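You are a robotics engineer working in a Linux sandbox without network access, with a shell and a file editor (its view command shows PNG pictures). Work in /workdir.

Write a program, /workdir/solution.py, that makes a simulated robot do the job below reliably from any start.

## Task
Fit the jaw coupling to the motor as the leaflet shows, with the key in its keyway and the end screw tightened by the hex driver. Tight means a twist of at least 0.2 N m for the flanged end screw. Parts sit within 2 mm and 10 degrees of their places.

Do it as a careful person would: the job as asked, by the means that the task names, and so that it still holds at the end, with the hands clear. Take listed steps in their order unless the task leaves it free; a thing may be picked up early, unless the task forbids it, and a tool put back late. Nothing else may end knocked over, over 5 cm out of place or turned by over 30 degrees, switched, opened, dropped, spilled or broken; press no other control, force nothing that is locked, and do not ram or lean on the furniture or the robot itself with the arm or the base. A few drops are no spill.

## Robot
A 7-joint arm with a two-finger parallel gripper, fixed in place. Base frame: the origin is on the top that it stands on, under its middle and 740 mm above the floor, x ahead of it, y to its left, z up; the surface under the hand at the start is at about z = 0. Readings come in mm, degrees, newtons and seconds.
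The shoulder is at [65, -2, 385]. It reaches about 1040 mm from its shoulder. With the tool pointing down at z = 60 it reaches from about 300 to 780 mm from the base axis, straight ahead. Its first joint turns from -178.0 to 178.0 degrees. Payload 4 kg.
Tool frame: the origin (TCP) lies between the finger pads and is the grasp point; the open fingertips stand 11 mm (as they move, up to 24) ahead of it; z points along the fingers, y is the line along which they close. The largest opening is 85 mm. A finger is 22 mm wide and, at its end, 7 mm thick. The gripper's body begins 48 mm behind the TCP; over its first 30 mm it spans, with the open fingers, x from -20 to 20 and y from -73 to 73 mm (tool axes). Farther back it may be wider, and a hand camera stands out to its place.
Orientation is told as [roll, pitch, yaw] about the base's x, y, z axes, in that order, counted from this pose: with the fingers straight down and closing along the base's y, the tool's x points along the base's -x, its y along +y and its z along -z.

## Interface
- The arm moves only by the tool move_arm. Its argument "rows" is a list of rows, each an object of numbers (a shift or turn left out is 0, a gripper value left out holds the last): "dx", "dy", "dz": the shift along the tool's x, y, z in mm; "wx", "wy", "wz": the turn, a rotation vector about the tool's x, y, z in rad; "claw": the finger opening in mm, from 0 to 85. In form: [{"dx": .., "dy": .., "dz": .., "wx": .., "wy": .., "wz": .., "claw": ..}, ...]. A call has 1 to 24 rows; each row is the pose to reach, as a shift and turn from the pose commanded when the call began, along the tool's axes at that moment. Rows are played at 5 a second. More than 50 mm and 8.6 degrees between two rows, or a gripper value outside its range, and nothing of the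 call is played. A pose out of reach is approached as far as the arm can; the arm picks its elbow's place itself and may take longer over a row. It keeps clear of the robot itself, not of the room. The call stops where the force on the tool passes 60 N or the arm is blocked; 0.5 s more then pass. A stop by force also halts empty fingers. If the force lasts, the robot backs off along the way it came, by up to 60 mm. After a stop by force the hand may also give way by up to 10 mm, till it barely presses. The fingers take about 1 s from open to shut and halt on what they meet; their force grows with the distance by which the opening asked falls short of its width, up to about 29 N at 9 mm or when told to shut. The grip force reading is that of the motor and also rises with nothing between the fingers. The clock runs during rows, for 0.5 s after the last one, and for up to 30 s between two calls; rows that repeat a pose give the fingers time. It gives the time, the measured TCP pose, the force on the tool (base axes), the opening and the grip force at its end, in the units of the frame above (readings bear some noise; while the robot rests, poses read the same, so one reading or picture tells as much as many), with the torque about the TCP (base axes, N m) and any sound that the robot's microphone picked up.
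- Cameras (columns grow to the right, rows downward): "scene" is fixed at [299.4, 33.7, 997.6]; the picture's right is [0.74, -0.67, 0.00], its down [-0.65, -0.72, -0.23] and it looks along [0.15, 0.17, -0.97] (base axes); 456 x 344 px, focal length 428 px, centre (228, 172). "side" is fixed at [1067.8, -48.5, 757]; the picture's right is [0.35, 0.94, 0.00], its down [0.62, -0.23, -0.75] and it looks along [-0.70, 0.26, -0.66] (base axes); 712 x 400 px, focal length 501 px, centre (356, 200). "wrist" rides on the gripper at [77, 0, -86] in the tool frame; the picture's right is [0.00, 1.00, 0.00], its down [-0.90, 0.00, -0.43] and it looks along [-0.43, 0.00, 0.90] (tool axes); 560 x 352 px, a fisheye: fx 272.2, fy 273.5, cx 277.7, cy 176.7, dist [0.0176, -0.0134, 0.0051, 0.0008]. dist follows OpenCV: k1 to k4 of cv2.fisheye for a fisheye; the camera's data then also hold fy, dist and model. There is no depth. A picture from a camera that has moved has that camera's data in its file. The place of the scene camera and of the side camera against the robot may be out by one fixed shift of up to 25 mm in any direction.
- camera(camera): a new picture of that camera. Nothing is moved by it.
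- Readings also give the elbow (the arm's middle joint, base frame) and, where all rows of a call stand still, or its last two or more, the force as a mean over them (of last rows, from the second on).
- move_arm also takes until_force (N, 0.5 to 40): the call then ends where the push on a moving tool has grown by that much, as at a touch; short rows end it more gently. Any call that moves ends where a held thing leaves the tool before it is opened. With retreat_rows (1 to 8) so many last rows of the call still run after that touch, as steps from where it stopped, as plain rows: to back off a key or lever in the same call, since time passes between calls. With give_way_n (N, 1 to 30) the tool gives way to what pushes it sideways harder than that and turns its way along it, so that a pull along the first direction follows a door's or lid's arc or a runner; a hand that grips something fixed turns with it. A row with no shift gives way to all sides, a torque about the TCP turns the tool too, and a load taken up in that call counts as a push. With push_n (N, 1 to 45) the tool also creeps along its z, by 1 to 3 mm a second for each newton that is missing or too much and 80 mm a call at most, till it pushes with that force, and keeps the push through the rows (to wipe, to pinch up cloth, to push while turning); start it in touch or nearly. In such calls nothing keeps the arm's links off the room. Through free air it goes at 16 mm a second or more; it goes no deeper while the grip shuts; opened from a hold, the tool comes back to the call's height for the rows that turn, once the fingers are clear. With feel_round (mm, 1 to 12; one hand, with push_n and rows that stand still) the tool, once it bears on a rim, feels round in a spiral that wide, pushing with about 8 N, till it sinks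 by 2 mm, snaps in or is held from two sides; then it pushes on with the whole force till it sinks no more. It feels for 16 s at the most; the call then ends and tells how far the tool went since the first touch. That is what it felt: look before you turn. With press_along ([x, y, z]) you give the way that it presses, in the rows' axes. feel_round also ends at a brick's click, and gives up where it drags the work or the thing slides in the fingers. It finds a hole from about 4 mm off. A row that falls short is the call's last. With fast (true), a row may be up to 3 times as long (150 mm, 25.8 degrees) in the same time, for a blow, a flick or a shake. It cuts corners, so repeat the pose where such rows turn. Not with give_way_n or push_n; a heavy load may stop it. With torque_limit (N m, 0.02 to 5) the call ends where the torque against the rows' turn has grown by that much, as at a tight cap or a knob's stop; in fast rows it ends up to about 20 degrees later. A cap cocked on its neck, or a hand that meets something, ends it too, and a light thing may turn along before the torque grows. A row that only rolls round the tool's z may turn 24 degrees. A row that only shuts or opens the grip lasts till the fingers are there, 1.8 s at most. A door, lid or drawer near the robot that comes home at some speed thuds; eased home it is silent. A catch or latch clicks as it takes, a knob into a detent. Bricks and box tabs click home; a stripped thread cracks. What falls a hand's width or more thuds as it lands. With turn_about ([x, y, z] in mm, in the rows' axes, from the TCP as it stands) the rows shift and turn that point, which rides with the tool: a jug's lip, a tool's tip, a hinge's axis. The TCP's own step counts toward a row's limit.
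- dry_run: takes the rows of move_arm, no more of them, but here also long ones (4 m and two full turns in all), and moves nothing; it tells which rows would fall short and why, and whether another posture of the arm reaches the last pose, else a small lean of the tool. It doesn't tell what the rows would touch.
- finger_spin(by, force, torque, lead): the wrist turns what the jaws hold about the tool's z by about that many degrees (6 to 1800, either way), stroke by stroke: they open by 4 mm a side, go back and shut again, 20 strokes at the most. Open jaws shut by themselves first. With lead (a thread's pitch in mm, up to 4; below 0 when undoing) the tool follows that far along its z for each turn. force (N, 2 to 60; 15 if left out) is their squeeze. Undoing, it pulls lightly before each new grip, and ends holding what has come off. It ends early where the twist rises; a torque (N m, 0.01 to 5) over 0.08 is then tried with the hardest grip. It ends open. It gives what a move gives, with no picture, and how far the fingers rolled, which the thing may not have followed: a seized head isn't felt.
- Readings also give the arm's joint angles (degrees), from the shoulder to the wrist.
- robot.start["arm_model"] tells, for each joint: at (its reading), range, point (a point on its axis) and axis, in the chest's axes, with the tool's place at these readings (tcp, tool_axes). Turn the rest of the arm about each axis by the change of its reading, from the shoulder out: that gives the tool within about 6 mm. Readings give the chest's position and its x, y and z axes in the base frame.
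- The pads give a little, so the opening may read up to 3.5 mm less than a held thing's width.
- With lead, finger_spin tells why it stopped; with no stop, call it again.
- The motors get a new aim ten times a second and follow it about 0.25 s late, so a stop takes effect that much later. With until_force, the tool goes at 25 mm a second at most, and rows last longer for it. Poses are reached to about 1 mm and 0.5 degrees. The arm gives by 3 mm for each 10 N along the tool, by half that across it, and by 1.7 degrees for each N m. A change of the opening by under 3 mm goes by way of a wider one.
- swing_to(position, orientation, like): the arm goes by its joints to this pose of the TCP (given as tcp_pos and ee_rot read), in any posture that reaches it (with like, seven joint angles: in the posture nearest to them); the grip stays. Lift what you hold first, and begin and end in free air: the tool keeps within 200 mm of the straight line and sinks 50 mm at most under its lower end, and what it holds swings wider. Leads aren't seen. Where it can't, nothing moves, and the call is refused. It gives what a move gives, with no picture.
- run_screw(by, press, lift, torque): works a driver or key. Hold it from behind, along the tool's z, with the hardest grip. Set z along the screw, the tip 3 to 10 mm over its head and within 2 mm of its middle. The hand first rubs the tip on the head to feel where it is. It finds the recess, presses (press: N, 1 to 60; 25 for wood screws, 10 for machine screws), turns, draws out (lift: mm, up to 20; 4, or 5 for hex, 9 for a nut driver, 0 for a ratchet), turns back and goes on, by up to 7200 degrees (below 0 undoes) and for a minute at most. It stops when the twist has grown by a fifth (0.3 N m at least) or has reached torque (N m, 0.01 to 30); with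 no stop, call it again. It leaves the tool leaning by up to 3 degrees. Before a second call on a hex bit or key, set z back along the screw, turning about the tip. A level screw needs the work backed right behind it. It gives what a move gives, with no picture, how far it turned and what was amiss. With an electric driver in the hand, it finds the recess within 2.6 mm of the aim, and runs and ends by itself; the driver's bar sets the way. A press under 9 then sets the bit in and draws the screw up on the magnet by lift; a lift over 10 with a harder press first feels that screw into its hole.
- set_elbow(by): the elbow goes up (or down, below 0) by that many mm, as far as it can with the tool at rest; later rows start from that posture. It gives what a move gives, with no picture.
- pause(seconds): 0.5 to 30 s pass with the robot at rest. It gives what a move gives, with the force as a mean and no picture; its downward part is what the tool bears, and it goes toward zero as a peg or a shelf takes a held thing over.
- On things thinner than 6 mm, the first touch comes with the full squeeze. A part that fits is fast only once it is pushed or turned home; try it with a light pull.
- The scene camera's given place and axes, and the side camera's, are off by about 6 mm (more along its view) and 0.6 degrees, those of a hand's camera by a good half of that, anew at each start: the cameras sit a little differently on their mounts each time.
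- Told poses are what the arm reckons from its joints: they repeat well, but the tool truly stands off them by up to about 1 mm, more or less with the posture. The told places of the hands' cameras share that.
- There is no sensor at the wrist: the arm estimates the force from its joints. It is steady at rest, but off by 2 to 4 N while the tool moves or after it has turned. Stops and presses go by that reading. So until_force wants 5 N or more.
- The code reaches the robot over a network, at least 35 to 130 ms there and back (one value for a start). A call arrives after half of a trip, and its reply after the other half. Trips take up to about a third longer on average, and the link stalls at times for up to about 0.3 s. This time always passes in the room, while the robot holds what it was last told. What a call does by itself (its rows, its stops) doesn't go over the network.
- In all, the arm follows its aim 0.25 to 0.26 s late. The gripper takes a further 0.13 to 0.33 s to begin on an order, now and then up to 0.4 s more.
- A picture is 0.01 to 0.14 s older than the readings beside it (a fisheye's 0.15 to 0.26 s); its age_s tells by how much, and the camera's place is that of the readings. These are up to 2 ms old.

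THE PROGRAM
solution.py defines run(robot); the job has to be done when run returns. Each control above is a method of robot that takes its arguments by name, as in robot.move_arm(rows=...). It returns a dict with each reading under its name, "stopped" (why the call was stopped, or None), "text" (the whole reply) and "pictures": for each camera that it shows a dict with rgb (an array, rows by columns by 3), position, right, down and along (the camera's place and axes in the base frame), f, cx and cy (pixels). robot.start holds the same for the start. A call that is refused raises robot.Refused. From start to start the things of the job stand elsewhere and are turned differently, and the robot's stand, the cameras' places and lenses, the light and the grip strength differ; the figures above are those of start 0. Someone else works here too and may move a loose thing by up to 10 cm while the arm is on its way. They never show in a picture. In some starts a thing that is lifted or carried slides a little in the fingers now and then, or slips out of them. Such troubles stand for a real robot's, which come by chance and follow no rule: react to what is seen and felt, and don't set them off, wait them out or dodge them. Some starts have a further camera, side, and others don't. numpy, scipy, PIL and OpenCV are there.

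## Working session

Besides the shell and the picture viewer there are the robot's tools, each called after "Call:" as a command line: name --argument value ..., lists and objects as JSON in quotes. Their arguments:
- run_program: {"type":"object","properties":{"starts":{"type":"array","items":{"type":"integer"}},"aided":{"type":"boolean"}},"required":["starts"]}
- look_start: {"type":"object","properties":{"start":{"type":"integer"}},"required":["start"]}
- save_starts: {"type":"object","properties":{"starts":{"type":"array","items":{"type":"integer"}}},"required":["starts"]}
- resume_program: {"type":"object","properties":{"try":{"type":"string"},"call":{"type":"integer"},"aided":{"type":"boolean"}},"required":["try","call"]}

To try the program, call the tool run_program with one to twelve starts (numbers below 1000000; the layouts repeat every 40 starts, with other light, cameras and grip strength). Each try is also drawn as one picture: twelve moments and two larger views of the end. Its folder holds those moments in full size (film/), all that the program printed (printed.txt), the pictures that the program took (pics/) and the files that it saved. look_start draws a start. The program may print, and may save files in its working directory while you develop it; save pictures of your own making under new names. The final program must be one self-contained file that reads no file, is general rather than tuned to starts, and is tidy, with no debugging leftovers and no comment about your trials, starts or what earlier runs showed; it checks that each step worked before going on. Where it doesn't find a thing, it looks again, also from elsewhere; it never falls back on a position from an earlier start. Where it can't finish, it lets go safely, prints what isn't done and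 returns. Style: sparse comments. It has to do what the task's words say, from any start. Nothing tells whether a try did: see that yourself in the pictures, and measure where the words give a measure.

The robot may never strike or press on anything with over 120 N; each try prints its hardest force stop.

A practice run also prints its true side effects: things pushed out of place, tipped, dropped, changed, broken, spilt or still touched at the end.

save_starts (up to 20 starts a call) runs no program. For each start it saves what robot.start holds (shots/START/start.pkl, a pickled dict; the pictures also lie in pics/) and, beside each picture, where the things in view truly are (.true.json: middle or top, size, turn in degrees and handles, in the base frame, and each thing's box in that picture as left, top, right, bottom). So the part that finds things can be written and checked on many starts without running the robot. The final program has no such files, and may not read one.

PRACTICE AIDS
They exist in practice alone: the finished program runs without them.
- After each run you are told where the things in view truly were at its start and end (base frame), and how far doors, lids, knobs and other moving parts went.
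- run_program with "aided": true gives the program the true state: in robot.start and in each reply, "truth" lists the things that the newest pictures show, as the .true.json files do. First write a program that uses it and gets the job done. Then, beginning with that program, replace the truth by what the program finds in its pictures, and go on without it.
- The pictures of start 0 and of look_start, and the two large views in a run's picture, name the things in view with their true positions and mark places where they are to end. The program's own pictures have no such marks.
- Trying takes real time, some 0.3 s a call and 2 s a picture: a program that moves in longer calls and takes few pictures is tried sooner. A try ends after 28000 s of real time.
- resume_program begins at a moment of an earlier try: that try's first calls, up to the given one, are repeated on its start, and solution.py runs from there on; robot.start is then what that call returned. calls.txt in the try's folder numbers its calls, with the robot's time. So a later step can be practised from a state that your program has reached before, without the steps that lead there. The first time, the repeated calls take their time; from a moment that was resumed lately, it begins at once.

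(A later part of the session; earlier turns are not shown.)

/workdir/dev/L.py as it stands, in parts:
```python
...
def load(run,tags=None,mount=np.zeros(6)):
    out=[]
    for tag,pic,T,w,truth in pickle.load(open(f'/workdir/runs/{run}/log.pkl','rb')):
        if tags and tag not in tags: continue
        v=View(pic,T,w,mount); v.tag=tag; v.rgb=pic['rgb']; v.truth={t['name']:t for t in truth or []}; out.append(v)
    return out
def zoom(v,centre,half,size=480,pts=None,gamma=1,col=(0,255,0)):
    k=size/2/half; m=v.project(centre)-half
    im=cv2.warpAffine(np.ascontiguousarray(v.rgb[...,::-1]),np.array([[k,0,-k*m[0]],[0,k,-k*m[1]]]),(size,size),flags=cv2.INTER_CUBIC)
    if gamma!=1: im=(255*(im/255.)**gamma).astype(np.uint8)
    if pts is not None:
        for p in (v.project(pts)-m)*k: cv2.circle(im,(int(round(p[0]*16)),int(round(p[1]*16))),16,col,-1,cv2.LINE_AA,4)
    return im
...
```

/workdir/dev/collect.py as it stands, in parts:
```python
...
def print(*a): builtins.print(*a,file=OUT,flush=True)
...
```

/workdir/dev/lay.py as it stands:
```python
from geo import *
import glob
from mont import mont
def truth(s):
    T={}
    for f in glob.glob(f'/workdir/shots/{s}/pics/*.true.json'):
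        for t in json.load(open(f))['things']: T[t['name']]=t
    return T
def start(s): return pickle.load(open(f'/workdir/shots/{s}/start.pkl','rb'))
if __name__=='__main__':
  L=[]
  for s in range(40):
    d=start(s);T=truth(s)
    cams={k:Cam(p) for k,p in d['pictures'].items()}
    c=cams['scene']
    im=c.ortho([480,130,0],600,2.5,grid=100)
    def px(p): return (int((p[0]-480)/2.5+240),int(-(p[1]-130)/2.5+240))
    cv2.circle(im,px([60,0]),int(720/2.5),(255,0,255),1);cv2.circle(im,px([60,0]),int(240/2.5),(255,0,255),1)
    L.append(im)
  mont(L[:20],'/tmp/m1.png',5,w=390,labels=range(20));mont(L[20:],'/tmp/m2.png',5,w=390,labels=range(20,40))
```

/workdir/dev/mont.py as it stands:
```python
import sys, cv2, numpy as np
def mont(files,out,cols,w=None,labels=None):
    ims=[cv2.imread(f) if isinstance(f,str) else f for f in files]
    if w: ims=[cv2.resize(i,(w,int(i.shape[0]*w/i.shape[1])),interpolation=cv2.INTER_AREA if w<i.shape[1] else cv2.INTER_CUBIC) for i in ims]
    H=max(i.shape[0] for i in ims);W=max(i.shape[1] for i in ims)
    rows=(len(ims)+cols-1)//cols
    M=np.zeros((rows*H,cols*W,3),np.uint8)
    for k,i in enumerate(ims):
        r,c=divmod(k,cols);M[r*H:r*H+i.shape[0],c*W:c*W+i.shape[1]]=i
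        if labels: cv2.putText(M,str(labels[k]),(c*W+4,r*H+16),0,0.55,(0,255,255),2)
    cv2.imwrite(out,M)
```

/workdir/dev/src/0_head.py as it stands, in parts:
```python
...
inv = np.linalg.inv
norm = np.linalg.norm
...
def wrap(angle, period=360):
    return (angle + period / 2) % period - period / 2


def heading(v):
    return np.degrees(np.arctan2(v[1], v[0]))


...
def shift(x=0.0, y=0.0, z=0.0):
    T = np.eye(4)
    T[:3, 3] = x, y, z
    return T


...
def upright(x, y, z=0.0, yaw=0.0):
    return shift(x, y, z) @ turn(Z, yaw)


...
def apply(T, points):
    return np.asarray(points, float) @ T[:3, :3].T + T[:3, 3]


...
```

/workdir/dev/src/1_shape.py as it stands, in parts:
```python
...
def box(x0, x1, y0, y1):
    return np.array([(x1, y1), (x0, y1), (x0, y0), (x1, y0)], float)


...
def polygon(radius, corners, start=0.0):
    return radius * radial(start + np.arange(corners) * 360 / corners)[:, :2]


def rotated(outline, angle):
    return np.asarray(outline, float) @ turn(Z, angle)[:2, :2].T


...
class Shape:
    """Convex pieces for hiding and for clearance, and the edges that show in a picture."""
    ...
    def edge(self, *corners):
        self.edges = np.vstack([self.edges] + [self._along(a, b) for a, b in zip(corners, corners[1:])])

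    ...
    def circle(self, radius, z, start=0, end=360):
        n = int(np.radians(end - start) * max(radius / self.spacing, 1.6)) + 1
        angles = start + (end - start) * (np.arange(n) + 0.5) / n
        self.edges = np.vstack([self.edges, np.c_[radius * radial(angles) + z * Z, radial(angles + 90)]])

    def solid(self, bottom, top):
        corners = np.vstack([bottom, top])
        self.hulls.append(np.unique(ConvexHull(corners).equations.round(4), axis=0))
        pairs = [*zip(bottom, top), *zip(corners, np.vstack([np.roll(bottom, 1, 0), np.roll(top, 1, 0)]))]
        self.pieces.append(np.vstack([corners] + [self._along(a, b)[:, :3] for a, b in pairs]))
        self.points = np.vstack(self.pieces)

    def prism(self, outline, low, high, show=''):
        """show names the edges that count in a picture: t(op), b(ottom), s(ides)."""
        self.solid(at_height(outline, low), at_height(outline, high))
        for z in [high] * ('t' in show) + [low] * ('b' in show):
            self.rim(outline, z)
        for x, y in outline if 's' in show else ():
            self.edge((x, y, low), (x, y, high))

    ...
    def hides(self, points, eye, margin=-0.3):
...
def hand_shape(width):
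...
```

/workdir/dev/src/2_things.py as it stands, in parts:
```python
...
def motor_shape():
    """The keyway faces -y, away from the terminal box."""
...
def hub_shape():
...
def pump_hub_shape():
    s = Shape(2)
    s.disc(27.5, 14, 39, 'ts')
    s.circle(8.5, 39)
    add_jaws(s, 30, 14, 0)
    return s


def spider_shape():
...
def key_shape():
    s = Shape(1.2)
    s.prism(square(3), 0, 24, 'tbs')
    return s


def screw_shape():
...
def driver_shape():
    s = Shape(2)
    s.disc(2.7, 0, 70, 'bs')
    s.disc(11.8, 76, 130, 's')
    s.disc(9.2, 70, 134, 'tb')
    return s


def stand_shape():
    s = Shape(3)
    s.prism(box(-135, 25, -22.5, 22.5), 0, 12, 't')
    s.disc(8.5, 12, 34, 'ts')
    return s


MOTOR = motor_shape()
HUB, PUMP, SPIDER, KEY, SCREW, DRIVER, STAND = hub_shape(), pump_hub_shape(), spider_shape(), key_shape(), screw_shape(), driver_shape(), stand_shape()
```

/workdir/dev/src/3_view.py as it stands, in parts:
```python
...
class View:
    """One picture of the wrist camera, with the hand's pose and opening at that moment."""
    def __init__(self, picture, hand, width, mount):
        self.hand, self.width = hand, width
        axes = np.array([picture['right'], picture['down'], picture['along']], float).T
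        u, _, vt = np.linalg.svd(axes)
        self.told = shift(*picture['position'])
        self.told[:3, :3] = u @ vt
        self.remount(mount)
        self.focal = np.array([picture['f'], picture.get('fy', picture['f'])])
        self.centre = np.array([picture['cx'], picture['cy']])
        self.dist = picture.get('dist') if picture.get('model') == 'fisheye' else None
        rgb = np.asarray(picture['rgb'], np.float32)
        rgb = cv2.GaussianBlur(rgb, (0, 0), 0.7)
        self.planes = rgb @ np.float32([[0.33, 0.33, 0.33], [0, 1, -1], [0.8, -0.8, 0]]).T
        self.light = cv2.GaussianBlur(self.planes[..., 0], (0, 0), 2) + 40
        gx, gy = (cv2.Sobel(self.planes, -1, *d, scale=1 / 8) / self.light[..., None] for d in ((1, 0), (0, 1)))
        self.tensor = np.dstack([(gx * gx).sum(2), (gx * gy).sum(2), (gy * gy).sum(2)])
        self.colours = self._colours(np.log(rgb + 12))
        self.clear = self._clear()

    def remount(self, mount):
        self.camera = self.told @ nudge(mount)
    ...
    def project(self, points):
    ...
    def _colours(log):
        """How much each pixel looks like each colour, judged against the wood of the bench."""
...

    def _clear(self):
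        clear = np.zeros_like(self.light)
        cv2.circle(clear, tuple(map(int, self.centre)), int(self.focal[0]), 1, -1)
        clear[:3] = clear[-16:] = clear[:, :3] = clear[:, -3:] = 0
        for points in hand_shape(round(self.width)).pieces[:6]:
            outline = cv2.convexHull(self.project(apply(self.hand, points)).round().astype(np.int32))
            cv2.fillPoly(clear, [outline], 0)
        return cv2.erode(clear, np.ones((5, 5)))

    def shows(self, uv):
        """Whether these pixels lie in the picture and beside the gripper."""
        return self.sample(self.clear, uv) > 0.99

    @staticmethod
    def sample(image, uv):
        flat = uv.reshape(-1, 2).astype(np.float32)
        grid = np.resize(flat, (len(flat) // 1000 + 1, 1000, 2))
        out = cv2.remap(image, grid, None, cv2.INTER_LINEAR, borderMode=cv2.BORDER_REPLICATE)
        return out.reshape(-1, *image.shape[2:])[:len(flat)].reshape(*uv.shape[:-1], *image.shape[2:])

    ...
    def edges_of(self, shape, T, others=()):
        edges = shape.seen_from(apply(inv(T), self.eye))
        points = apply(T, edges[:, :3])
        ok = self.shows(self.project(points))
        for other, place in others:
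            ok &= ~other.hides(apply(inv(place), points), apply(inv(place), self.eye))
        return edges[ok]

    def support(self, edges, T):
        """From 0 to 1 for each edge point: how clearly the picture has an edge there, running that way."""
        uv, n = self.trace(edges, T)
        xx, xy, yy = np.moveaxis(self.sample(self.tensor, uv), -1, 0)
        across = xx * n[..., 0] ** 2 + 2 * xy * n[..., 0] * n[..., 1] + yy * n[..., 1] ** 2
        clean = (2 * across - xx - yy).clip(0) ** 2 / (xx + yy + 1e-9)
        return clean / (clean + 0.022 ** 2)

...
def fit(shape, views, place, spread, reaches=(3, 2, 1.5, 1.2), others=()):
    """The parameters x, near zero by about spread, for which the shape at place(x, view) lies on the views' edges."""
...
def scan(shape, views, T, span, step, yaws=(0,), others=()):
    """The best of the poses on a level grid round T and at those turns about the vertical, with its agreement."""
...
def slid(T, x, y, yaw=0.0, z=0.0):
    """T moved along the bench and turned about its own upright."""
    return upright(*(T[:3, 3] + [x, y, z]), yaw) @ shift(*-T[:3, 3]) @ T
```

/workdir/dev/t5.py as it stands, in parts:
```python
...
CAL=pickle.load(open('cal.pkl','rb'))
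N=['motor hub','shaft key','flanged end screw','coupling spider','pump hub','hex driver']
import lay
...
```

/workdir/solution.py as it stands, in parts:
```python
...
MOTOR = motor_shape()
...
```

View /tmp/m1.png

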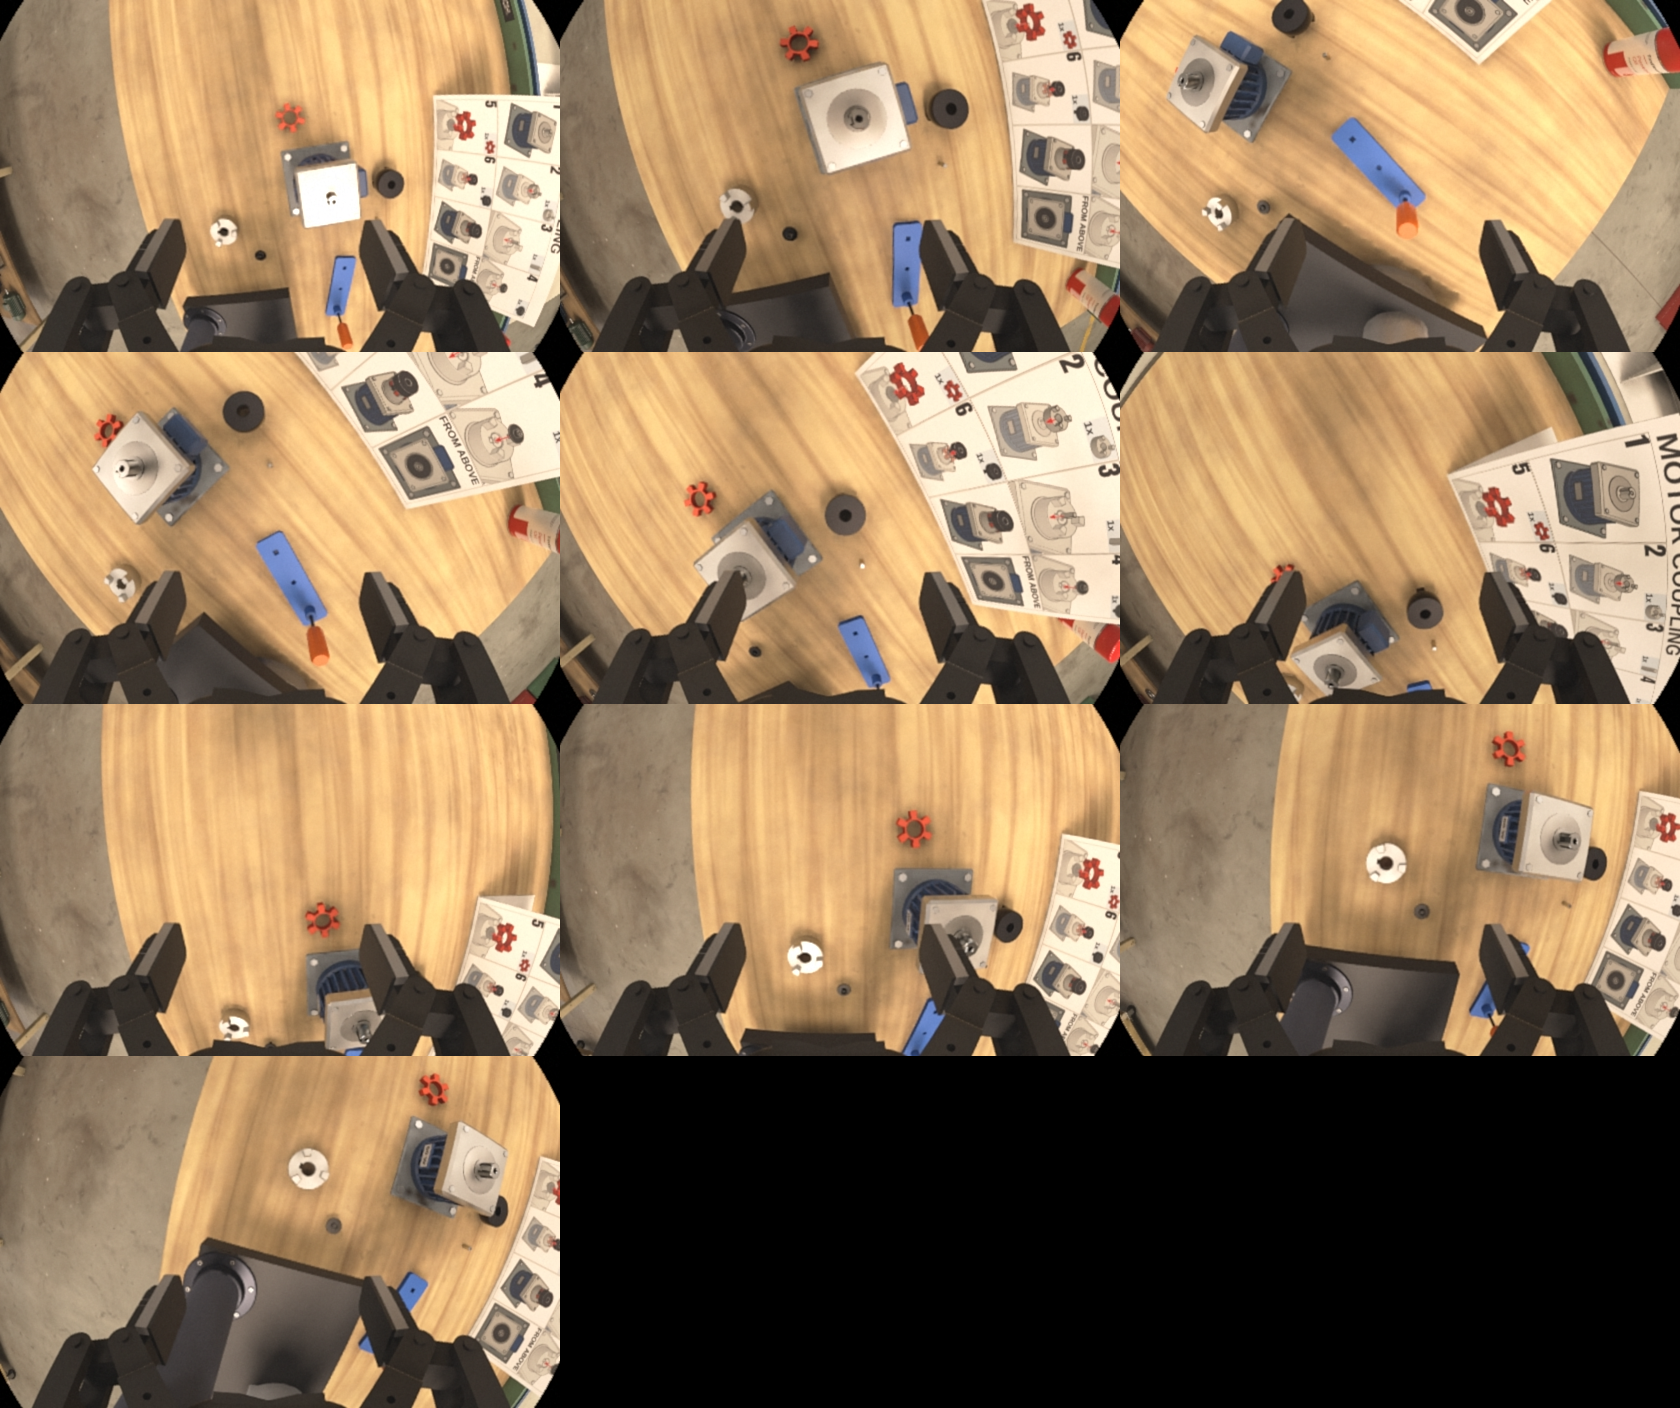

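```bash
cd /workdir/dev; cat > t6.py <<'E'
from L import *
CAL=pickle.load(open('cal.pkl','rb'))
import lay
ims=[]
for run,(m,T) in CAL.items():
    V=load(run,mount=m); tr=dict(lay.truth(int(run.split('start')[1])))
    for v in V: tr.update(v.truth)
    c=np.array(tr['shaft key']['centre'])
    ok=[v for v in V if v.shows(v.project(c[None]))[0] and not MOTOR.hides(apply(inv(T),c[None]),apply(inv(T),v.eye))[0]]
    row=[zoom(v,c,20,110) for v in ok]
    ims+=row[:13]+[np.zeros((110,110,3),np.uint8)]*(13-len(row[:13]))
    print(run,[(k,tr[k]['centre'],tr[k]['size'],tr[k]['yaw']) for k in ('leaflet',) if k in tr],T[:2,3].round(),heading(T[:3,0]).round())
mont(ims,'/tmp/m1.png',13)
print(tr['leaflet'],tr.get('lid'))
E
python3 t6.py
```

```text
018_start23 [('leaflet', [561.0, -208.0, 133.0], [420.0, 193.0, 265.0], 179.0)] [500. 140.] -180.0
018_start33 [('leaflet', [796.0, -60.0, 133.0], [420.0, 193.0, 265.0], -124.0)] [538. 170.] -135.0
018_start8 [('leaflet', [628.0, 181.0, 133.0], [420.0, 193.0, 265.0], -45.0)] [467. -99.] -45.0
019_start0 [('leaflet', [440.0, 540.0, 133.0], [420.0, 193.0, 265.0], -5.0)] [550. 210.] 0.0
019_start10 [('leaflet', [593.0, -173.0, 133.0], [420.0, 193.0, 265.0], -125.0)] [466.  99.] -135.0
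019_start13 [('leaflet', [647.0, -181.0, 133.0], [420.0, 193.0, 265.0], -124.0)] [502. 135.] -135.0
019_start17 [('leaflet', [549.0, 316.0, 133.0], [420.0, 193.0, 265.0], -95.0)] [210. 400.] -90.0
019_start19 [('leaflet', [673.0, 353.0, 133.0], [420.0, 193.0, 265.0], 19.0)] [550. 111.] -0.0
019_start21 [('leaflet', [754.0, -92.0, 133.0], [420.0, 193.0, 265.0], -147.0)] [573. 205.] -135.0
019_start30 [('leaflet', [609.0, 355.0, 133.0], [420.0, 193.0, 265.0], -13.0)] [550.  10.] 0.0
019_start39 [('leaflet', [689.0, -35.0, 133.0], [420.0, 193.0, 265.0], -138.0)] [538. 241.] -135.0
019_start4 [('leaflet', [46.0, 816.0, 133.0], [420.0, 193.0, 265.0], 46.0)] [240. 537.] 45.0
019_start6 [('leaflet', [794.0, 28.0, 133.0], [420.0, 193.0, 265.0], -129.0)] [537. 241.] -135.0
{'name': 'leaflet', 'centre': [794.0, 28.0, 133.0], 'size': [420.0, 193.0, 265.0], 'yaw': -129.0, 'tilt': 0, 'foot_top_z': [0.0, 265.0]} {'name': 'lid', 'centre': [495.0, -396.0, 153.0], 'size': [66.0, 66.0, 46.0], 'yaw': -120.0, 'tilt': 0, 'foot_top_z': [130.0, 176.0]}
```

View /tmp/m1.png

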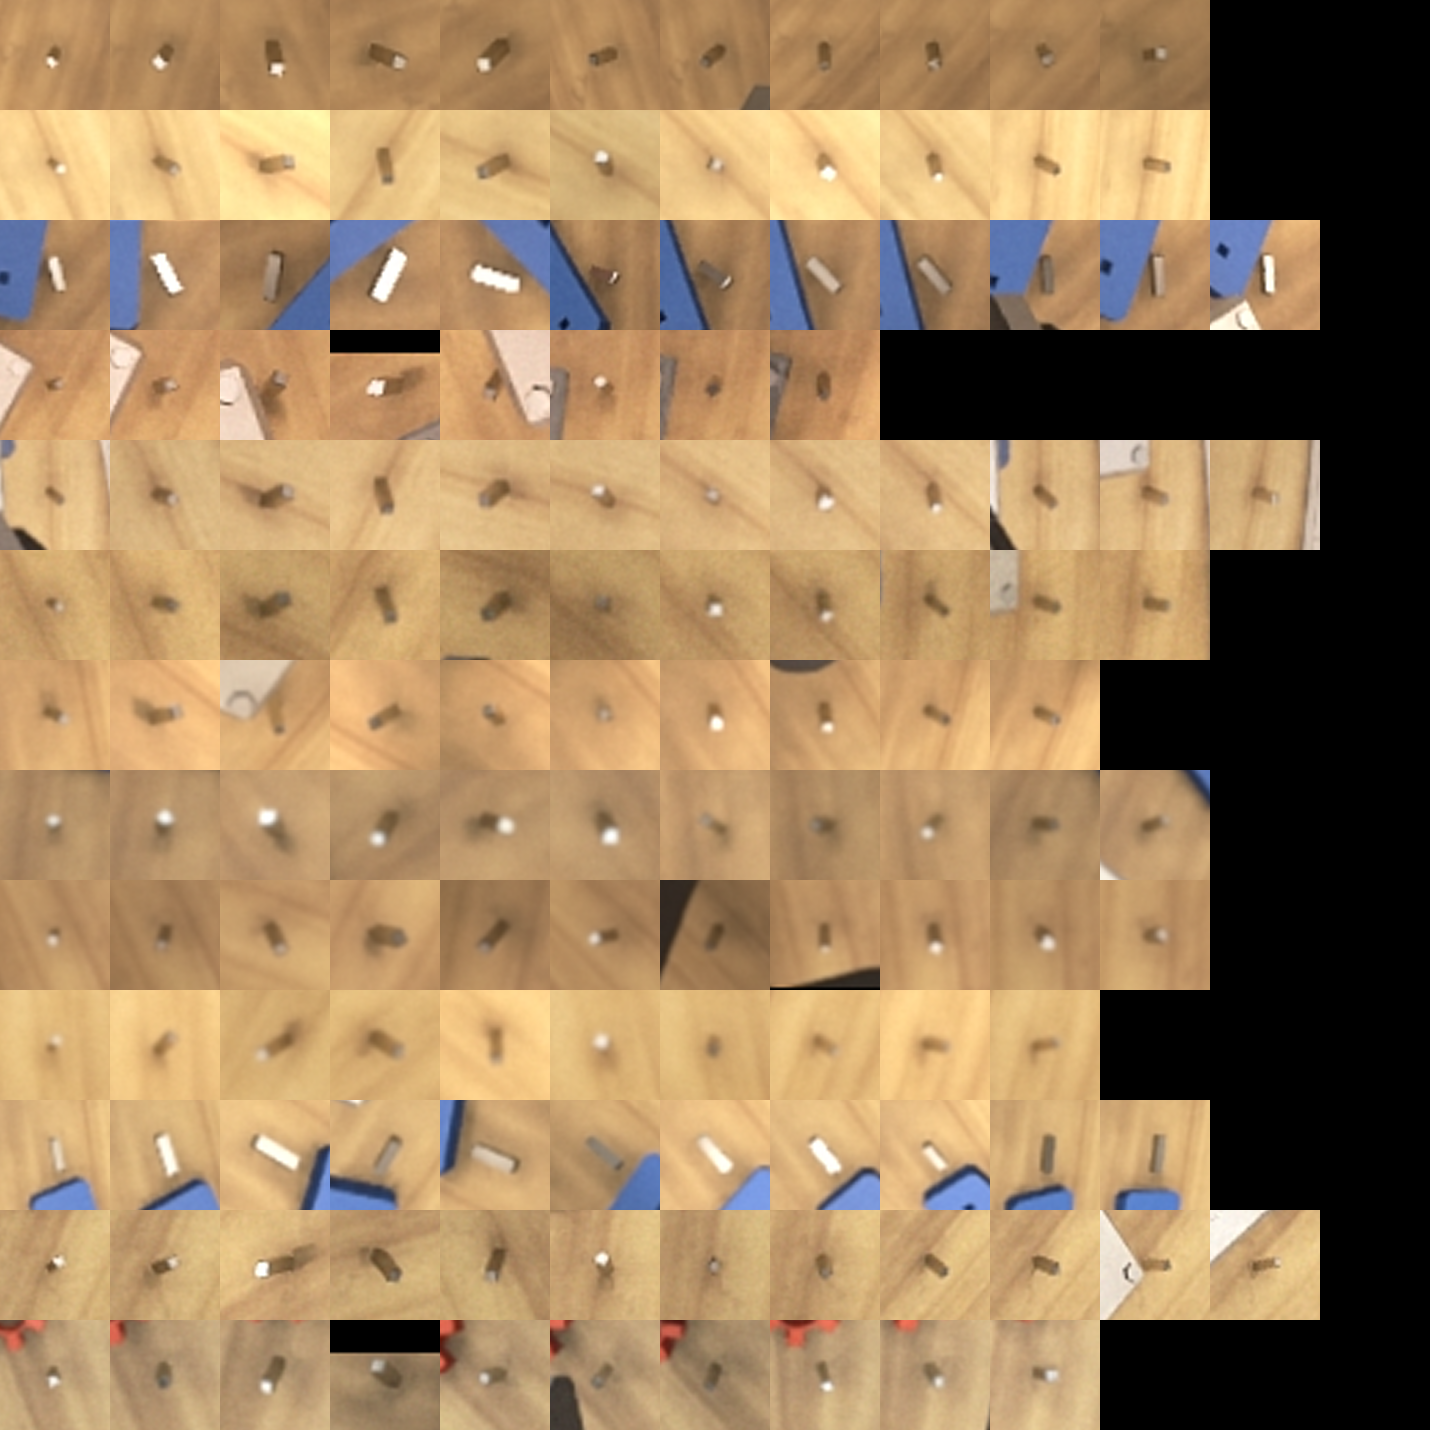

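```bash
cd /workdir/dev; python3 - <<'E'
import re
p='src/2_things.py'; s=open(p).read()
s=s[:s.index('MOTOR = motor_shape()')]+'''def leaflet_shape():
    """A card that leans back toward +y."""
    s = Shape(12)
    s.solid(*([(x, -96.5, 0), (x, 96.5, 0), (x, 96.5, 265)] for x in (-210, 210)))
    s.edge((-210, 96.5, 265), (-210, -96.5, 0), (210, -96.5, 0), (210, 96.5, 265))
    return s


def plinth_shape():
    """The robot's own base plate and camera pole."""
    s = Shape(12)
    s.prism(box(-95, 118, -180, 228), 0, 100)
    s.prism(polygon(32, 8) + [-55, 190], 100, 700)
    s.prism(polygon(55, 8) + [60, 0], 100, 400)
    return s


MOTOR, LEAFLET, PLINTH, STAND = motor_shape(), leaflet_shape(), plinth_shape(), stand_shape()
HUB, KEY, SCREW, SPIDER, PUMP, DRIVER = hub_shape(), key_shape(), screw_shape(), spider_shape(), pump_hub_shape(), driver_shape()
'''
open(p,'w').write(s)
p='src/3_view.py'; s=open(p).read()
s=s.replace('''        self.colours = self._colours(np.log(rgb + 12))
''','''        self.colours = self._colours(np.log(rgb + 12))
        around = cv2.medianBlur(rgb.round().astype(np.uint8), 17) + np.float32(12)
        self.colours['speck'] = (norm(np.log((rgb + 12) / around), axis=2) / 0.3).clip(0, 1)
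''')
s=s.replace('''    def _clear(self):
        clear = np.zeros_like(self.light)
        cv2.circle(clear, tuple(map(int, self.centre)), int(self.focal[0]), 1, -1)
        clear[:3] = clear[-16:] = clear[:, :3] = clear[:, -3:] = 0
        for points in hand_shape(round(self.width)).pieces[:6]:
            outline = cv2.convexHull(self.project(apply(self.hand, points)).round().astype(np.int32))
            cv2.fillPoly(clear, [outline], 0)
        return cv2.erode(clear, np.ones((5, 5)))
''','''    def _clear(self):
        clear = np.zeros_like(self.light)
        cv2.circle(clear, tuple(map(int, self.centre)), int(self.focal[0]), 1, -1)
        clear[:3] = clear[-16:] = clear[:, :3] = clear[:, -3:] = 0
        return self.without(clear, [apply(self.hand, p) for p in hand_shape(round(self.width)).pieces[:6]])

    def without(self, mask, pieces):
        mask = mask.copy()
        for points in pieces:
            points = points[(points - self.eye) @ self.camera[:3, 2] > 0]
            if len(points):
                cv2.fillPoly(mask, [cv2.convexHull(self.project(points).round().astype(np.int32))], 0)
        return cv2.erode(mask, np.ones((5, 5)))
''')
open(p,'w').write(s)
E
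cat > src/4_find.py <<'E'


# ---------------------------------------------------------------- finding things

class Plan:
    """A patch of the bench seen from above: what the views show on level planes over it, known things left out."""

    def __init__(self, views, centre, half, step, others=()):
        self.views, self.step = views, step
        ticks = np.arange(-half, half + step / 2, step)
        self.xy = np.stack(np.meshgrid(ticks, ticks), -1) + centre[:2]
        self.masks = [v.without(v.clear, [apply(T, p) for shape, T in others for p in shape.pieces]) for v in views]
        self.pixels = {}

    def mean(self, colour, z, kernel):
        """The mean of a colour under the kernel round each spot, over the views that show it."""
        if z not in self.pixels:
            points = np.dstack([self.xy, np.full(self.xy.shape[:2], z)])
            pixels = [v.project(points).astype(np.float32) for v in self.views]
            self.pixels[z] = [(uv, View.sample(mask, uv)) for mask, uv in zip(self.masks, pixels)]
        total = sum(View.sample(v.colours[colour], uv) * ok for v, (uv, ok) in zip(self.views, self.pixels[z]))
        count = sum(ok for _, ok in self.pixels[z])
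        kernel = (kernel / kernel.sum()).astype(np.float32)
        total, count = (cv2.filter2D(a, -1, kernel, borderType=cv2.BORDER_CONSTANT) for a in (total, count))
        return total.clip(0) / np.maximum(count, 0.2 * len(self.views) + 0.4)

    def offsets(self, reach):
        n = int(reach / self.step) + 1
        return np.mgrid[-n:n + 1, -n:n + 1][::-1].transpose(1, 2, 0) * self.step

    def ring(self, colour, z, inner, outer):
        r = norm(self.offsets(outer), axis=-1)
        return self.mean(colour, z, (r >= inner) & (r <= outer))

    def patch(self, colour, z, outline, yaw):
        local = rotated(self.offsets(norm(outline, axis=1).max()), -yaw)
        return self.mean(colour, z, ((local >= outline.min(0)) & (local <= outline.max(0))).all(-1))

    def peaks(self, score, apart, least, most=4):
        score, found = score.copy(), []
        while len(found) < most and score.max() > least:
            at = np.unravel_index(score.argmax(), score.shape)
            found.append((float(score[at]), self.xy[at]))
            score[norm(self.xy - self.xy[at], axis=-1) < apart] = 0
        return found


def motor_spots(views, centre):
    plan = Plan(views, centre, 450, 5)
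    score = plan.ring('grey', 116, 0, 44) * (1 - plan.ring('wood', 8, 0, 58)) * plan.ring('wood', 50, 105, 130) ** 2
    return plan.peaks(score, 80, 0.25)
E
cat > t7.py <<'E'
from L import *
CAL=pickle.load(open('cal.pkl','rb'))
import lay
def find_leaflet(views,centre,others):
    plan=Plan(views,centre,600,8,others); best=(0,None)
    for yaw in range(0,360,6):
        score=plan.patch('grey',0,box(-205,205,-90,-40),yaw)*plan.patch('wood',0,box(-205,205,-135,-103),yaw)*plan.patch('grey',100,box(-205,205,-35,-10),yaw)
        score*=(plan.patch('wood',0,box(-260,-218,-110,-60),yaw)+plan.patch('wood',0,box(218,260,-110,-60),yaw)+0.5)/2.5
        for s,xy in plan.peaks(score,1,best[0],1): best=s,upright(*xy,0,yaw)
    T=best[1]
    return best[0],slid(T,*fit(LEAFLET,views,lambda x,v:slid(T,*x),[8,8,3],(8,5,3,2),others))
for run,(m,M) in CAL.items():
    V=load(run,mount=m); tr=dict(lay.truth(int(run.split('start')[1])))
    for v in V: tr.update(v.truth)
    t0=time.time(); others=[(MOTOR,M),(PLINTH,np.eye(4))]
    s,T=find_leaflet(V,M[:3,3],others); l=tr['leaflet']
    print(run,'%.2f'%s,apply(inv(upright(*l['centre'][:2],0,l['yaw'])),T[:3,3]),round(wrap(heading(T[:3,0])-l['yaw']),1),'%.1fs'%(time.time()-t0), 'lid dist', round(min(norm(np.subtract(tr['lid']['centre'],t['centre'])[:2]) for n,t in tr.items() if n not in('lid','leaflet'))) if 'lid' in tr else None)
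E
python3 t7.py
```

```text
018_start23 0.94 [-0.72  4.34  0.  ] 0.6 2.1s lid dist None
018_start33 0.92 [5.05 4.38 0.  ] -0.6 2.2s lid dist None
018_start8 0.86 [-7.48  3.8   0.  ] 1.0 2.2s lid dist None
019_start0 0.92 [-11.03   4.69   0.  ] -0.2 2.1s lid dist None
019_start10 0.87 [6.11 2.8  0.  ] -0.2 2.1s lid dist None
019_start13 0.90 [6.65 2.76 0.  ] -0.5 2.1s lid dist 0
019_start17 0.94 [3.13 3.88 0.  ] -0.4 2.1s lid dist None
019_start19 0.87 [1.84 2.85 0.  ] -0.1 2.0s lid dist 439
019_start21 0.90 [-2.14  4.95  0.  ] 0.2 2.1s lid dist None
019_start30 0.92 [-7.52  5.59  0.  ] 0.3 2.1s lid dist 392
019_start39 0.88 [4.94 4.49 0.  ] -0.5 2.3s lid dist 354
019_start4 0.82 [-5.38  5.26  0.  ] 0.0 2.3s lid dist None
019_start6 0.91 [3.44 3.71 0.  ] -0.5 2.3s lid dist 469
```

```bash
cd /workdir/dev; cat > t8.py <<'E'
from L import *
CAL=pickle.load(open('cal.pkl','rb'))
import lay
out=[]
for s in range(40):
    tr=lay.truth(s)
    for n in tr:
        if n not in ('motor hub','shaft key','flanged end screw','coupling spider','pump hub','hex driver','parts block','leaflet','lid'):
            out.append((s,n,round(min(norm(np.subtract(tr[n]['centre'],t['centre'])[:2]) for k,t in tr.items() if k not in('lid','leaflet',n))),round(norm(np.array(tr[n]['centre'][:2])-[60,0]))))
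print(out)
ims=[]
for run in ('019_start0','019_start17','019_start10'):
    V=load(run,mount=CAL[run][0]); tr=dict(lay.truth(int(run.split('start')[1])))
    for v in V: tr.update(v.truth)
    l=tr['leaflet']; T=upright(*l['centre'][:2],0,l['yaw'])
    V.sort(key=lambda v:-len(v.edges_of(LEAFLET,T)))
    for v in V[:3]:
        im=np.ascontiguousarray(v.rgb[...,::-1])
        for p in v.project(apply(T,v.edges_of(LEAFLET,T)[:,:3])): cv2.circle(im,(int(p[0]),int(p[1])),1,(0,255,0),-1)
        for p in v.project(PLINTH.points): cv2.circle(im,(int(p[0]),int(p[1])),1,(255,255,0),-1)
        ims.append(im)
mont(ims,'/tmp/m1.png',3)
E
python3 t8.py
```

```text
[(3, 'penetrating oil can', 469, 638), (13, 'penetrating oil can', 490, 642), (20, 'penetrating oil can', 425, 625), (25, 'penetrating oil can', 409, 638), (28, 'penetrating oil can', 401, 588), (34, 'penetrating oil can', 415, 638)]
```

View /tmp/m1.png

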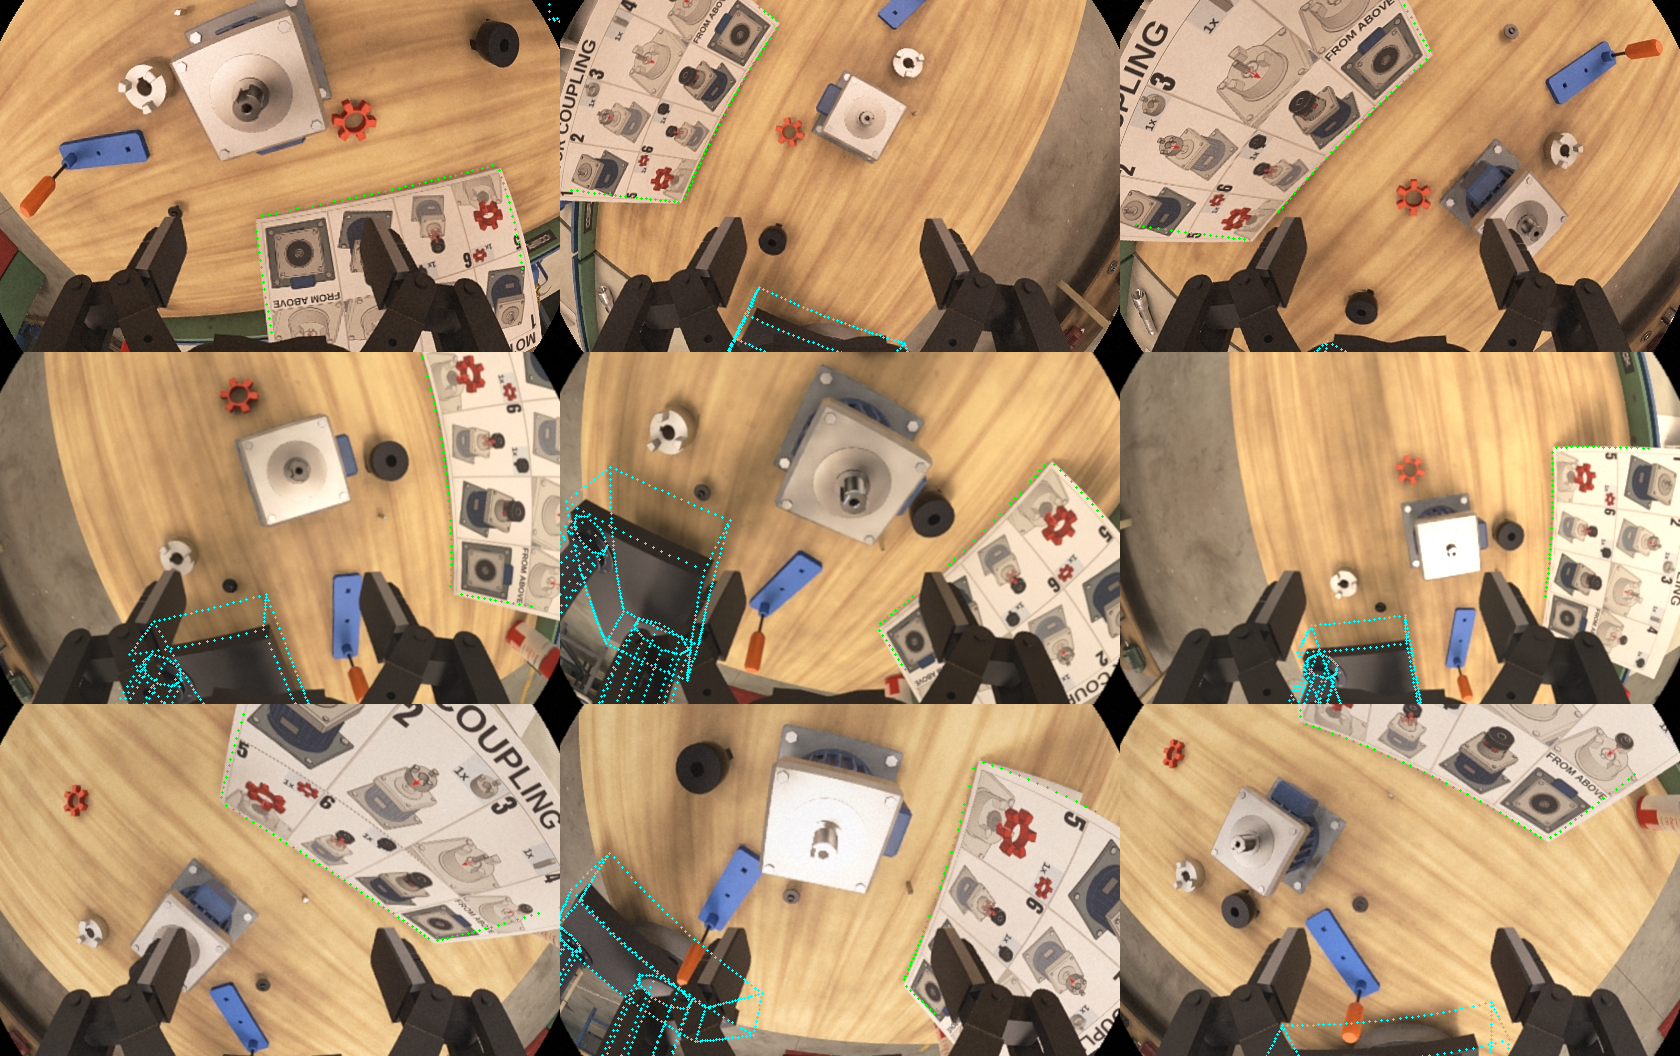

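```bash
cd /workdir/dev; cat > t8.py <<'E'
from L import *
CAL=pickle.load(open('cal.pkl','rb'))
import lay
D=[]
for run,(m,M) in CAL.items():
    V=load(run,mount=m); tr=dict(lay.truth(int(run.split('start')[1])))
    for v in V: tr.update(v.truth)
    l=tr['leaflet']; D.append((V,upright(*l['centre'][:2],0,l['yaw'])))
def prof(make,A,B,world=False):
    out=np.zeros((len(A),len(B)))
    for i,a in enumerate(A):
        for j,b in enumerate(B):
            s=Shape(12); make(s,a,b); tot=0;n=0
            for V,T in D[3:10]:
                if world: T=np.eye(4)
                for v in V:
                    e=s.edges[v.shows(v.project(apply(T,s.edges[:,:3])))]
                    if len(e)==0: continue
                    tot+=v.support(e,T).sum(); n+=len(e)
            out[i,j]=tot/max(n,1)
    return out
ims=[]
for name,make,A,B,w in (('side',lambda s,a,b:[s.edge((x,-93,0),(x,b,265)) for x in(-a,a)],np.arange(200,220,2),np.arange(-60,110,8),0),
   ('front',lambda s,a,b:s.edge((-200,a,b),(200,a,b)),np.arange(-104,-84,2),np.arange(-6,14,2),0),
   ('top',lambda s,a,b:s.edge((-200,a,b),(200,a,b)),np.arange(-30,100,6),np.arange(245,280,3),0),
   ('platex',lambda s,a,b:s.edge((a,-150,b),(a,200,b)),np.arange(100,140,2),np.arange(-5,120,6),1),
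   ('platey',lambda s,a,b:s.edge((-80,a,b),(100,a,b)),np.arange(205,260,2),np.arange(-5,120,6),1)):
    o=prof(make,A,B,w); i,j=np.unravel_index(o.argmax(),o.shape); print(name,A[i],B[j],o.max(),A[[0,-1]],B[[0,-1]])
    ims.append(cv2.resize(cv2.applyColorMap((o/o.max()*255).astype(np.uint8).T[::-1],2),(300,300),interpolation=0))
mont(ims,'/tmp/m1.png',5)
E
python3 t8.py
```

```text
side 210 44 0.8211036460931439 [200 218] [-60 108]
front -96 6 0.9263761774301863 [-104  -86] [-6 12]
top 54 269 0.8402538793291567 [-30  96] [245 278]
platex 118 67 0.84933333258438 [100 138] [ -5 115]
platey 219 73 0.8984297121086288 [205 259] [ -5 115]
```

View /tmp/m1.png

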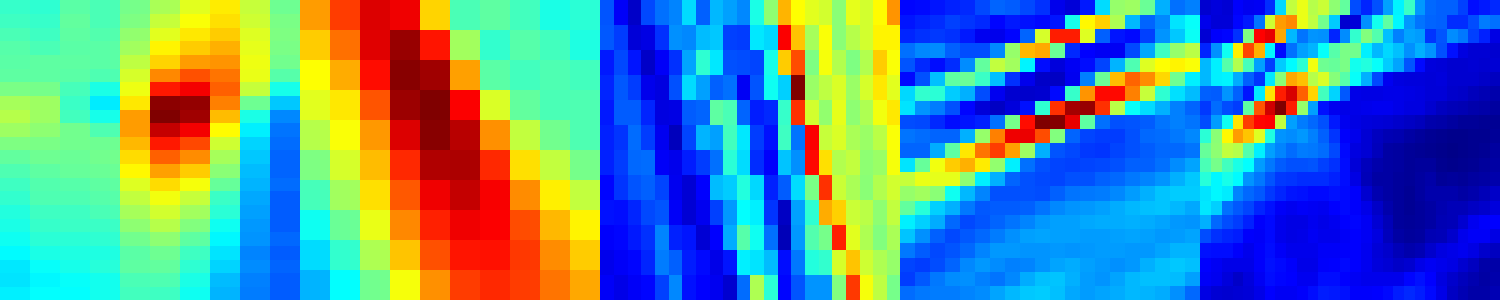

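```bash
cd /workdir/dev; python3 - <<'E'
p='src/2_things.py'; s=open(p).read()
s=s.replace("[(x, -96.5, 0), (x, 96.5, 0), (x, 96.5, 265)]","[(x, -97, 0), (x, 97, 0), (x, 46, 268)]").replace("s.edge((-210, 96.5, 265), (-210, -96.5, 0), (210, -96.5, 0), (210, 96.5, 265))","s.edge((-210, 48, 265), (-210, -96, 5), (210, -96, 5), (210, 48, 265))")
s=s.replace("s.prism(box(-95, 118, -180, 228), 0, 100)","s.prism(box(-95, 118, -180, 220), 66, 100)")
open(p,'w').write(s)
E
cat >> src/4_find.py <<'E'


def find_leaflet(views, centre, others):
    plan, best = Plan(views, centre, 600, 8, others), (0.3, None)
    for yaw in range(0, 360, 6):
        card = plan.patch('grey', 0, box(-205, 205, -90, -40), yaw) * plan.patch('grey', 100, box(-205, 205, -45, -20), yaw)
        beside = sum(plan.patch('wood', 0, box(x - 20, x + 20, -110, -60), yaw) for x in (-240, 240))
        score = card * plan.patch('wood', 0, box(-205, 205, -135, -103), yaw) * (beside + 0.5) / 2.5
        for value, xy in plan.peaks(score, 1, best[0], 1):
            best = value, upright(*xy, 0, yaw)
    T = best[1]
    return None if T is None else slid(T, *fit(LEAFLET, views, lambda x, v: slid(T, *x), [8, 8, 3], (8, 5, 3, 2), others))


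def find_stand(views, centre, half, others):
    plan, best = Plan(views, centre, half, 4, others), (0.35, None)
    for yaw in range(0, 360, 6):
        block = plan.patch('blue', 12, box(-133, 23, -20, 20), yaw) - plan.patch('blue', 12, box(-150, 40, -37, 37), yaw) / 2
        score = block * (1 + plan.ring('blue', 34, 0, 8) / 4 + plan.ring('orange', 110, 0, 10) / 2)
        for value, xy in plan.peaks(score, 1, best[0], 1):
            best = value, upright(*xy, 0, yaw)
    if best[1] is None:
        return None
    T = scan(STAND, views, best[1], 6, 1.5, (-4, -2, 0, 2, 4), others)[1]
    return slid(T, *fit(STAND, views, lambda x, v: slid(T, *x), [3, 3, 2], others=others))
E
cat > t7.py <<'E'
from L import *
CAL=pickle.load(open('cal.pkl','rb'))
import lay
S={'motor hub':lambda p:p.ring('grey',25,12,25)*(1-p.ring('dark',25,12,25))*p.ring('wood',20,38,48),
'pump hub':lambda p:p.ring('dark',39,10,25)*p.ring('wood',30,40,50),
'coupling spider':lambda p:p.ring('red',15,12,24)*(1-p.ring('red',15,0,9))*p.ring('wood',10,32,42),
'flanged end screw':lambda p:p.ring('grey',17,0,10)*p.ring('wood',14,17,25)**2,
'shaft key':lambda p:(np.maximum(sum(p.ring('speck',z,0,2.6) for z in(6,14,22))/3,p.ring('speck',6,0,2.6))-p.ring('speck',10,14,19))*p.ring('wood',10,14,19)}
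SH={'motor hub':HUB,'pump hub':PUMP,'coupling spider':SPIDER,'flanged end screw':SCREW,'shaft key':KEY}
for run,(m,M) in CAL.items():
    V=load(run,mount=m); tr=dict(lay.truth(int(run.split('start')[1])))
    for v in V: tr.update(v.truth)
    t0=time.time(); others=[(MOTOR,M),(PLINTH,np.eye(4))]
    T=find_leaflet(V,M[:3,3],others); l=tr['leaflet']; others.append((LEAFLET,T))
    S_=find_stand(V,M[:3,3],420,others); l2=tr['hex driver']; others+=[(STAND,S_),(DRIVER,S_@shift(z=4))]
    txt='%s L%s S%s %.0f'%(run[9:],apply(inv(upright(*l['centre'][:2],0,l['yaw'])),T[:3,3])[:2].round(),(S_[:2,3]-l2['centre'][:2]).round(1),wrap(heading(S_[:3,0])-tr['parts block']['yaw']))
    for n in S:
        plan=Plan(V,M[:3,3],420,2.5,others)
        pk=plan.peaks(S[n](plan),25,0.02,2); 
        txt+=' | '+n.split()[-1][:3]+' '+' '.join('%.2f(%.0f)'%(s,norm(xy-tr[n]['centre'][:2])) for s,xy in pk)
        others.append((SH[n],upright(*pk[0][1])))
    print(txt,'%.1fs'%(time.time()-t0))
E
python3 t7.py
```

```text
23 L[-0. -0.] S[-0.4  0.9] 0 | hub 0.92(2) 0.45(413) | hub 0.96(0) 0.48(25) | spi 0.67(3) 0.23(32) | scr 0.89(1) 0.39(385) | key 0.85(323) 0.84(2) 6.6s
33 L[-0.  0.] S[0.5 0.2] 0 | hub 0.96(2) 0.55(325) | hub 0.87(2) 0.44(27) | spi 0.66(1) 0.24(33) | scr 0.97(2) 0.36(504) | key 0.84(1) 0.48(181) 6.4s
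8 L[-0.  0.] S[ 0.3 -0.3] -0 | hub 0.90(1) 0.58(798) | hub 0.86(2) 0.41(23) | spi 0.65(3) 0.23(33) | scr 0.93(2) 0.63(126) | key 0.80(340) 0.67(3) 6.4s
0 L[-14.   1.] S[0.8 0.8] 0 | hub 0.98(1) 0.52(274) | hub 0.97(2) 0.57(25) | spi 0.64(1) 0.30(33) | scr 0.93(1) 0.71(136) | key 0.86(2) 0.73(252) 6.4s
10 L[ 8. -0.] S[-0.9  0.3] -1 | hub 0.96(2) 0.55(236) | hub 0.87(1) 0.38(25) | spi 0.49(3) 0.23(31) | scr 0.95(1) 0.59(294) | key 0.83(1) 0.64(151) 6.3s
13 L[-1. -1.] S[-0.3  1. ] -0 | hub 0.97(2) 0.56(324) | hub 0.97(2) 0.45(25) | spi 0.55(3) 0.23(31) | scr 0.96(2) 0.35(298) | key 0.82(2) 0.69(161) 6.4s
17 L[-1. -1.] S[0.2 0.3] 0 | hub 0.97(3) 0.47(437) | hub 0.89(3) 0.38(27) | spi 0.68(1) 0.23(33) | scr 0.91(0) 0.21(468) | key 0.83(1) 0.79(292) 6.6s
19 L[-0.  0.] S[-0.3  0.1] -0 | hub 0.98(2) 0.42(320) | hub 0.97(2) 0.44(26) | spi 0.71(2) 0.23(32) | scr 0.89(2) 0.19(627) | key 0.85(2) 0.72(121) 6.2s
21 L[-1. -1.] S[0.3 0.4] -0 | hub 0.98(3) 0.55(376) | hub 0.84(5) 0.36(20) | spi 0.65(2) 0.25(32) | scr 0.93(2) 0.35(491) | key 0.83(1) 0.67(68) 6.0s
30 L[-0.  1.] S[0.5 1.1] 0 | hub 0.98(3) 0.42(498) | hub 0.96(0) 0.48(25) | spi 0.58(3) 0.24(31) | scr 0.95(2) 0.19(340) | key 0.85(4) 0.72(115) 5.9s
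39 L[-1.  1.] S[ 0.8 -0.2] 0 | hub 0.97(4) 0.52(290) | hub 0.95(2) 0.40(27) | spi 0.70(3) 0.24(33) | scr 0.97(2) 0.40(162) | key 0.75(301) 0.71(3) 6.0s
4 L[-0.  1.] S[ 0.5 -0.1] -0 | hub 0.97(2) 0.54(322) | hub 0.94(1) 0.46(26) | spi 0.64(1) 0.26(34) | scr 0.73(4) 0.35(337) | key 0.80(2) 0.76(103) 6.1s
6 L[-1. -1.] S[-0.3  1. ] 0 | hub 0.98(2) 0.56(561) | hub 0.93(1) 0.49(25) | spi 0.69(1) 0.25(34) | scr 0.99(2) 0.37(510) | key 0.79(2) 0.79(62) 5.7s
```

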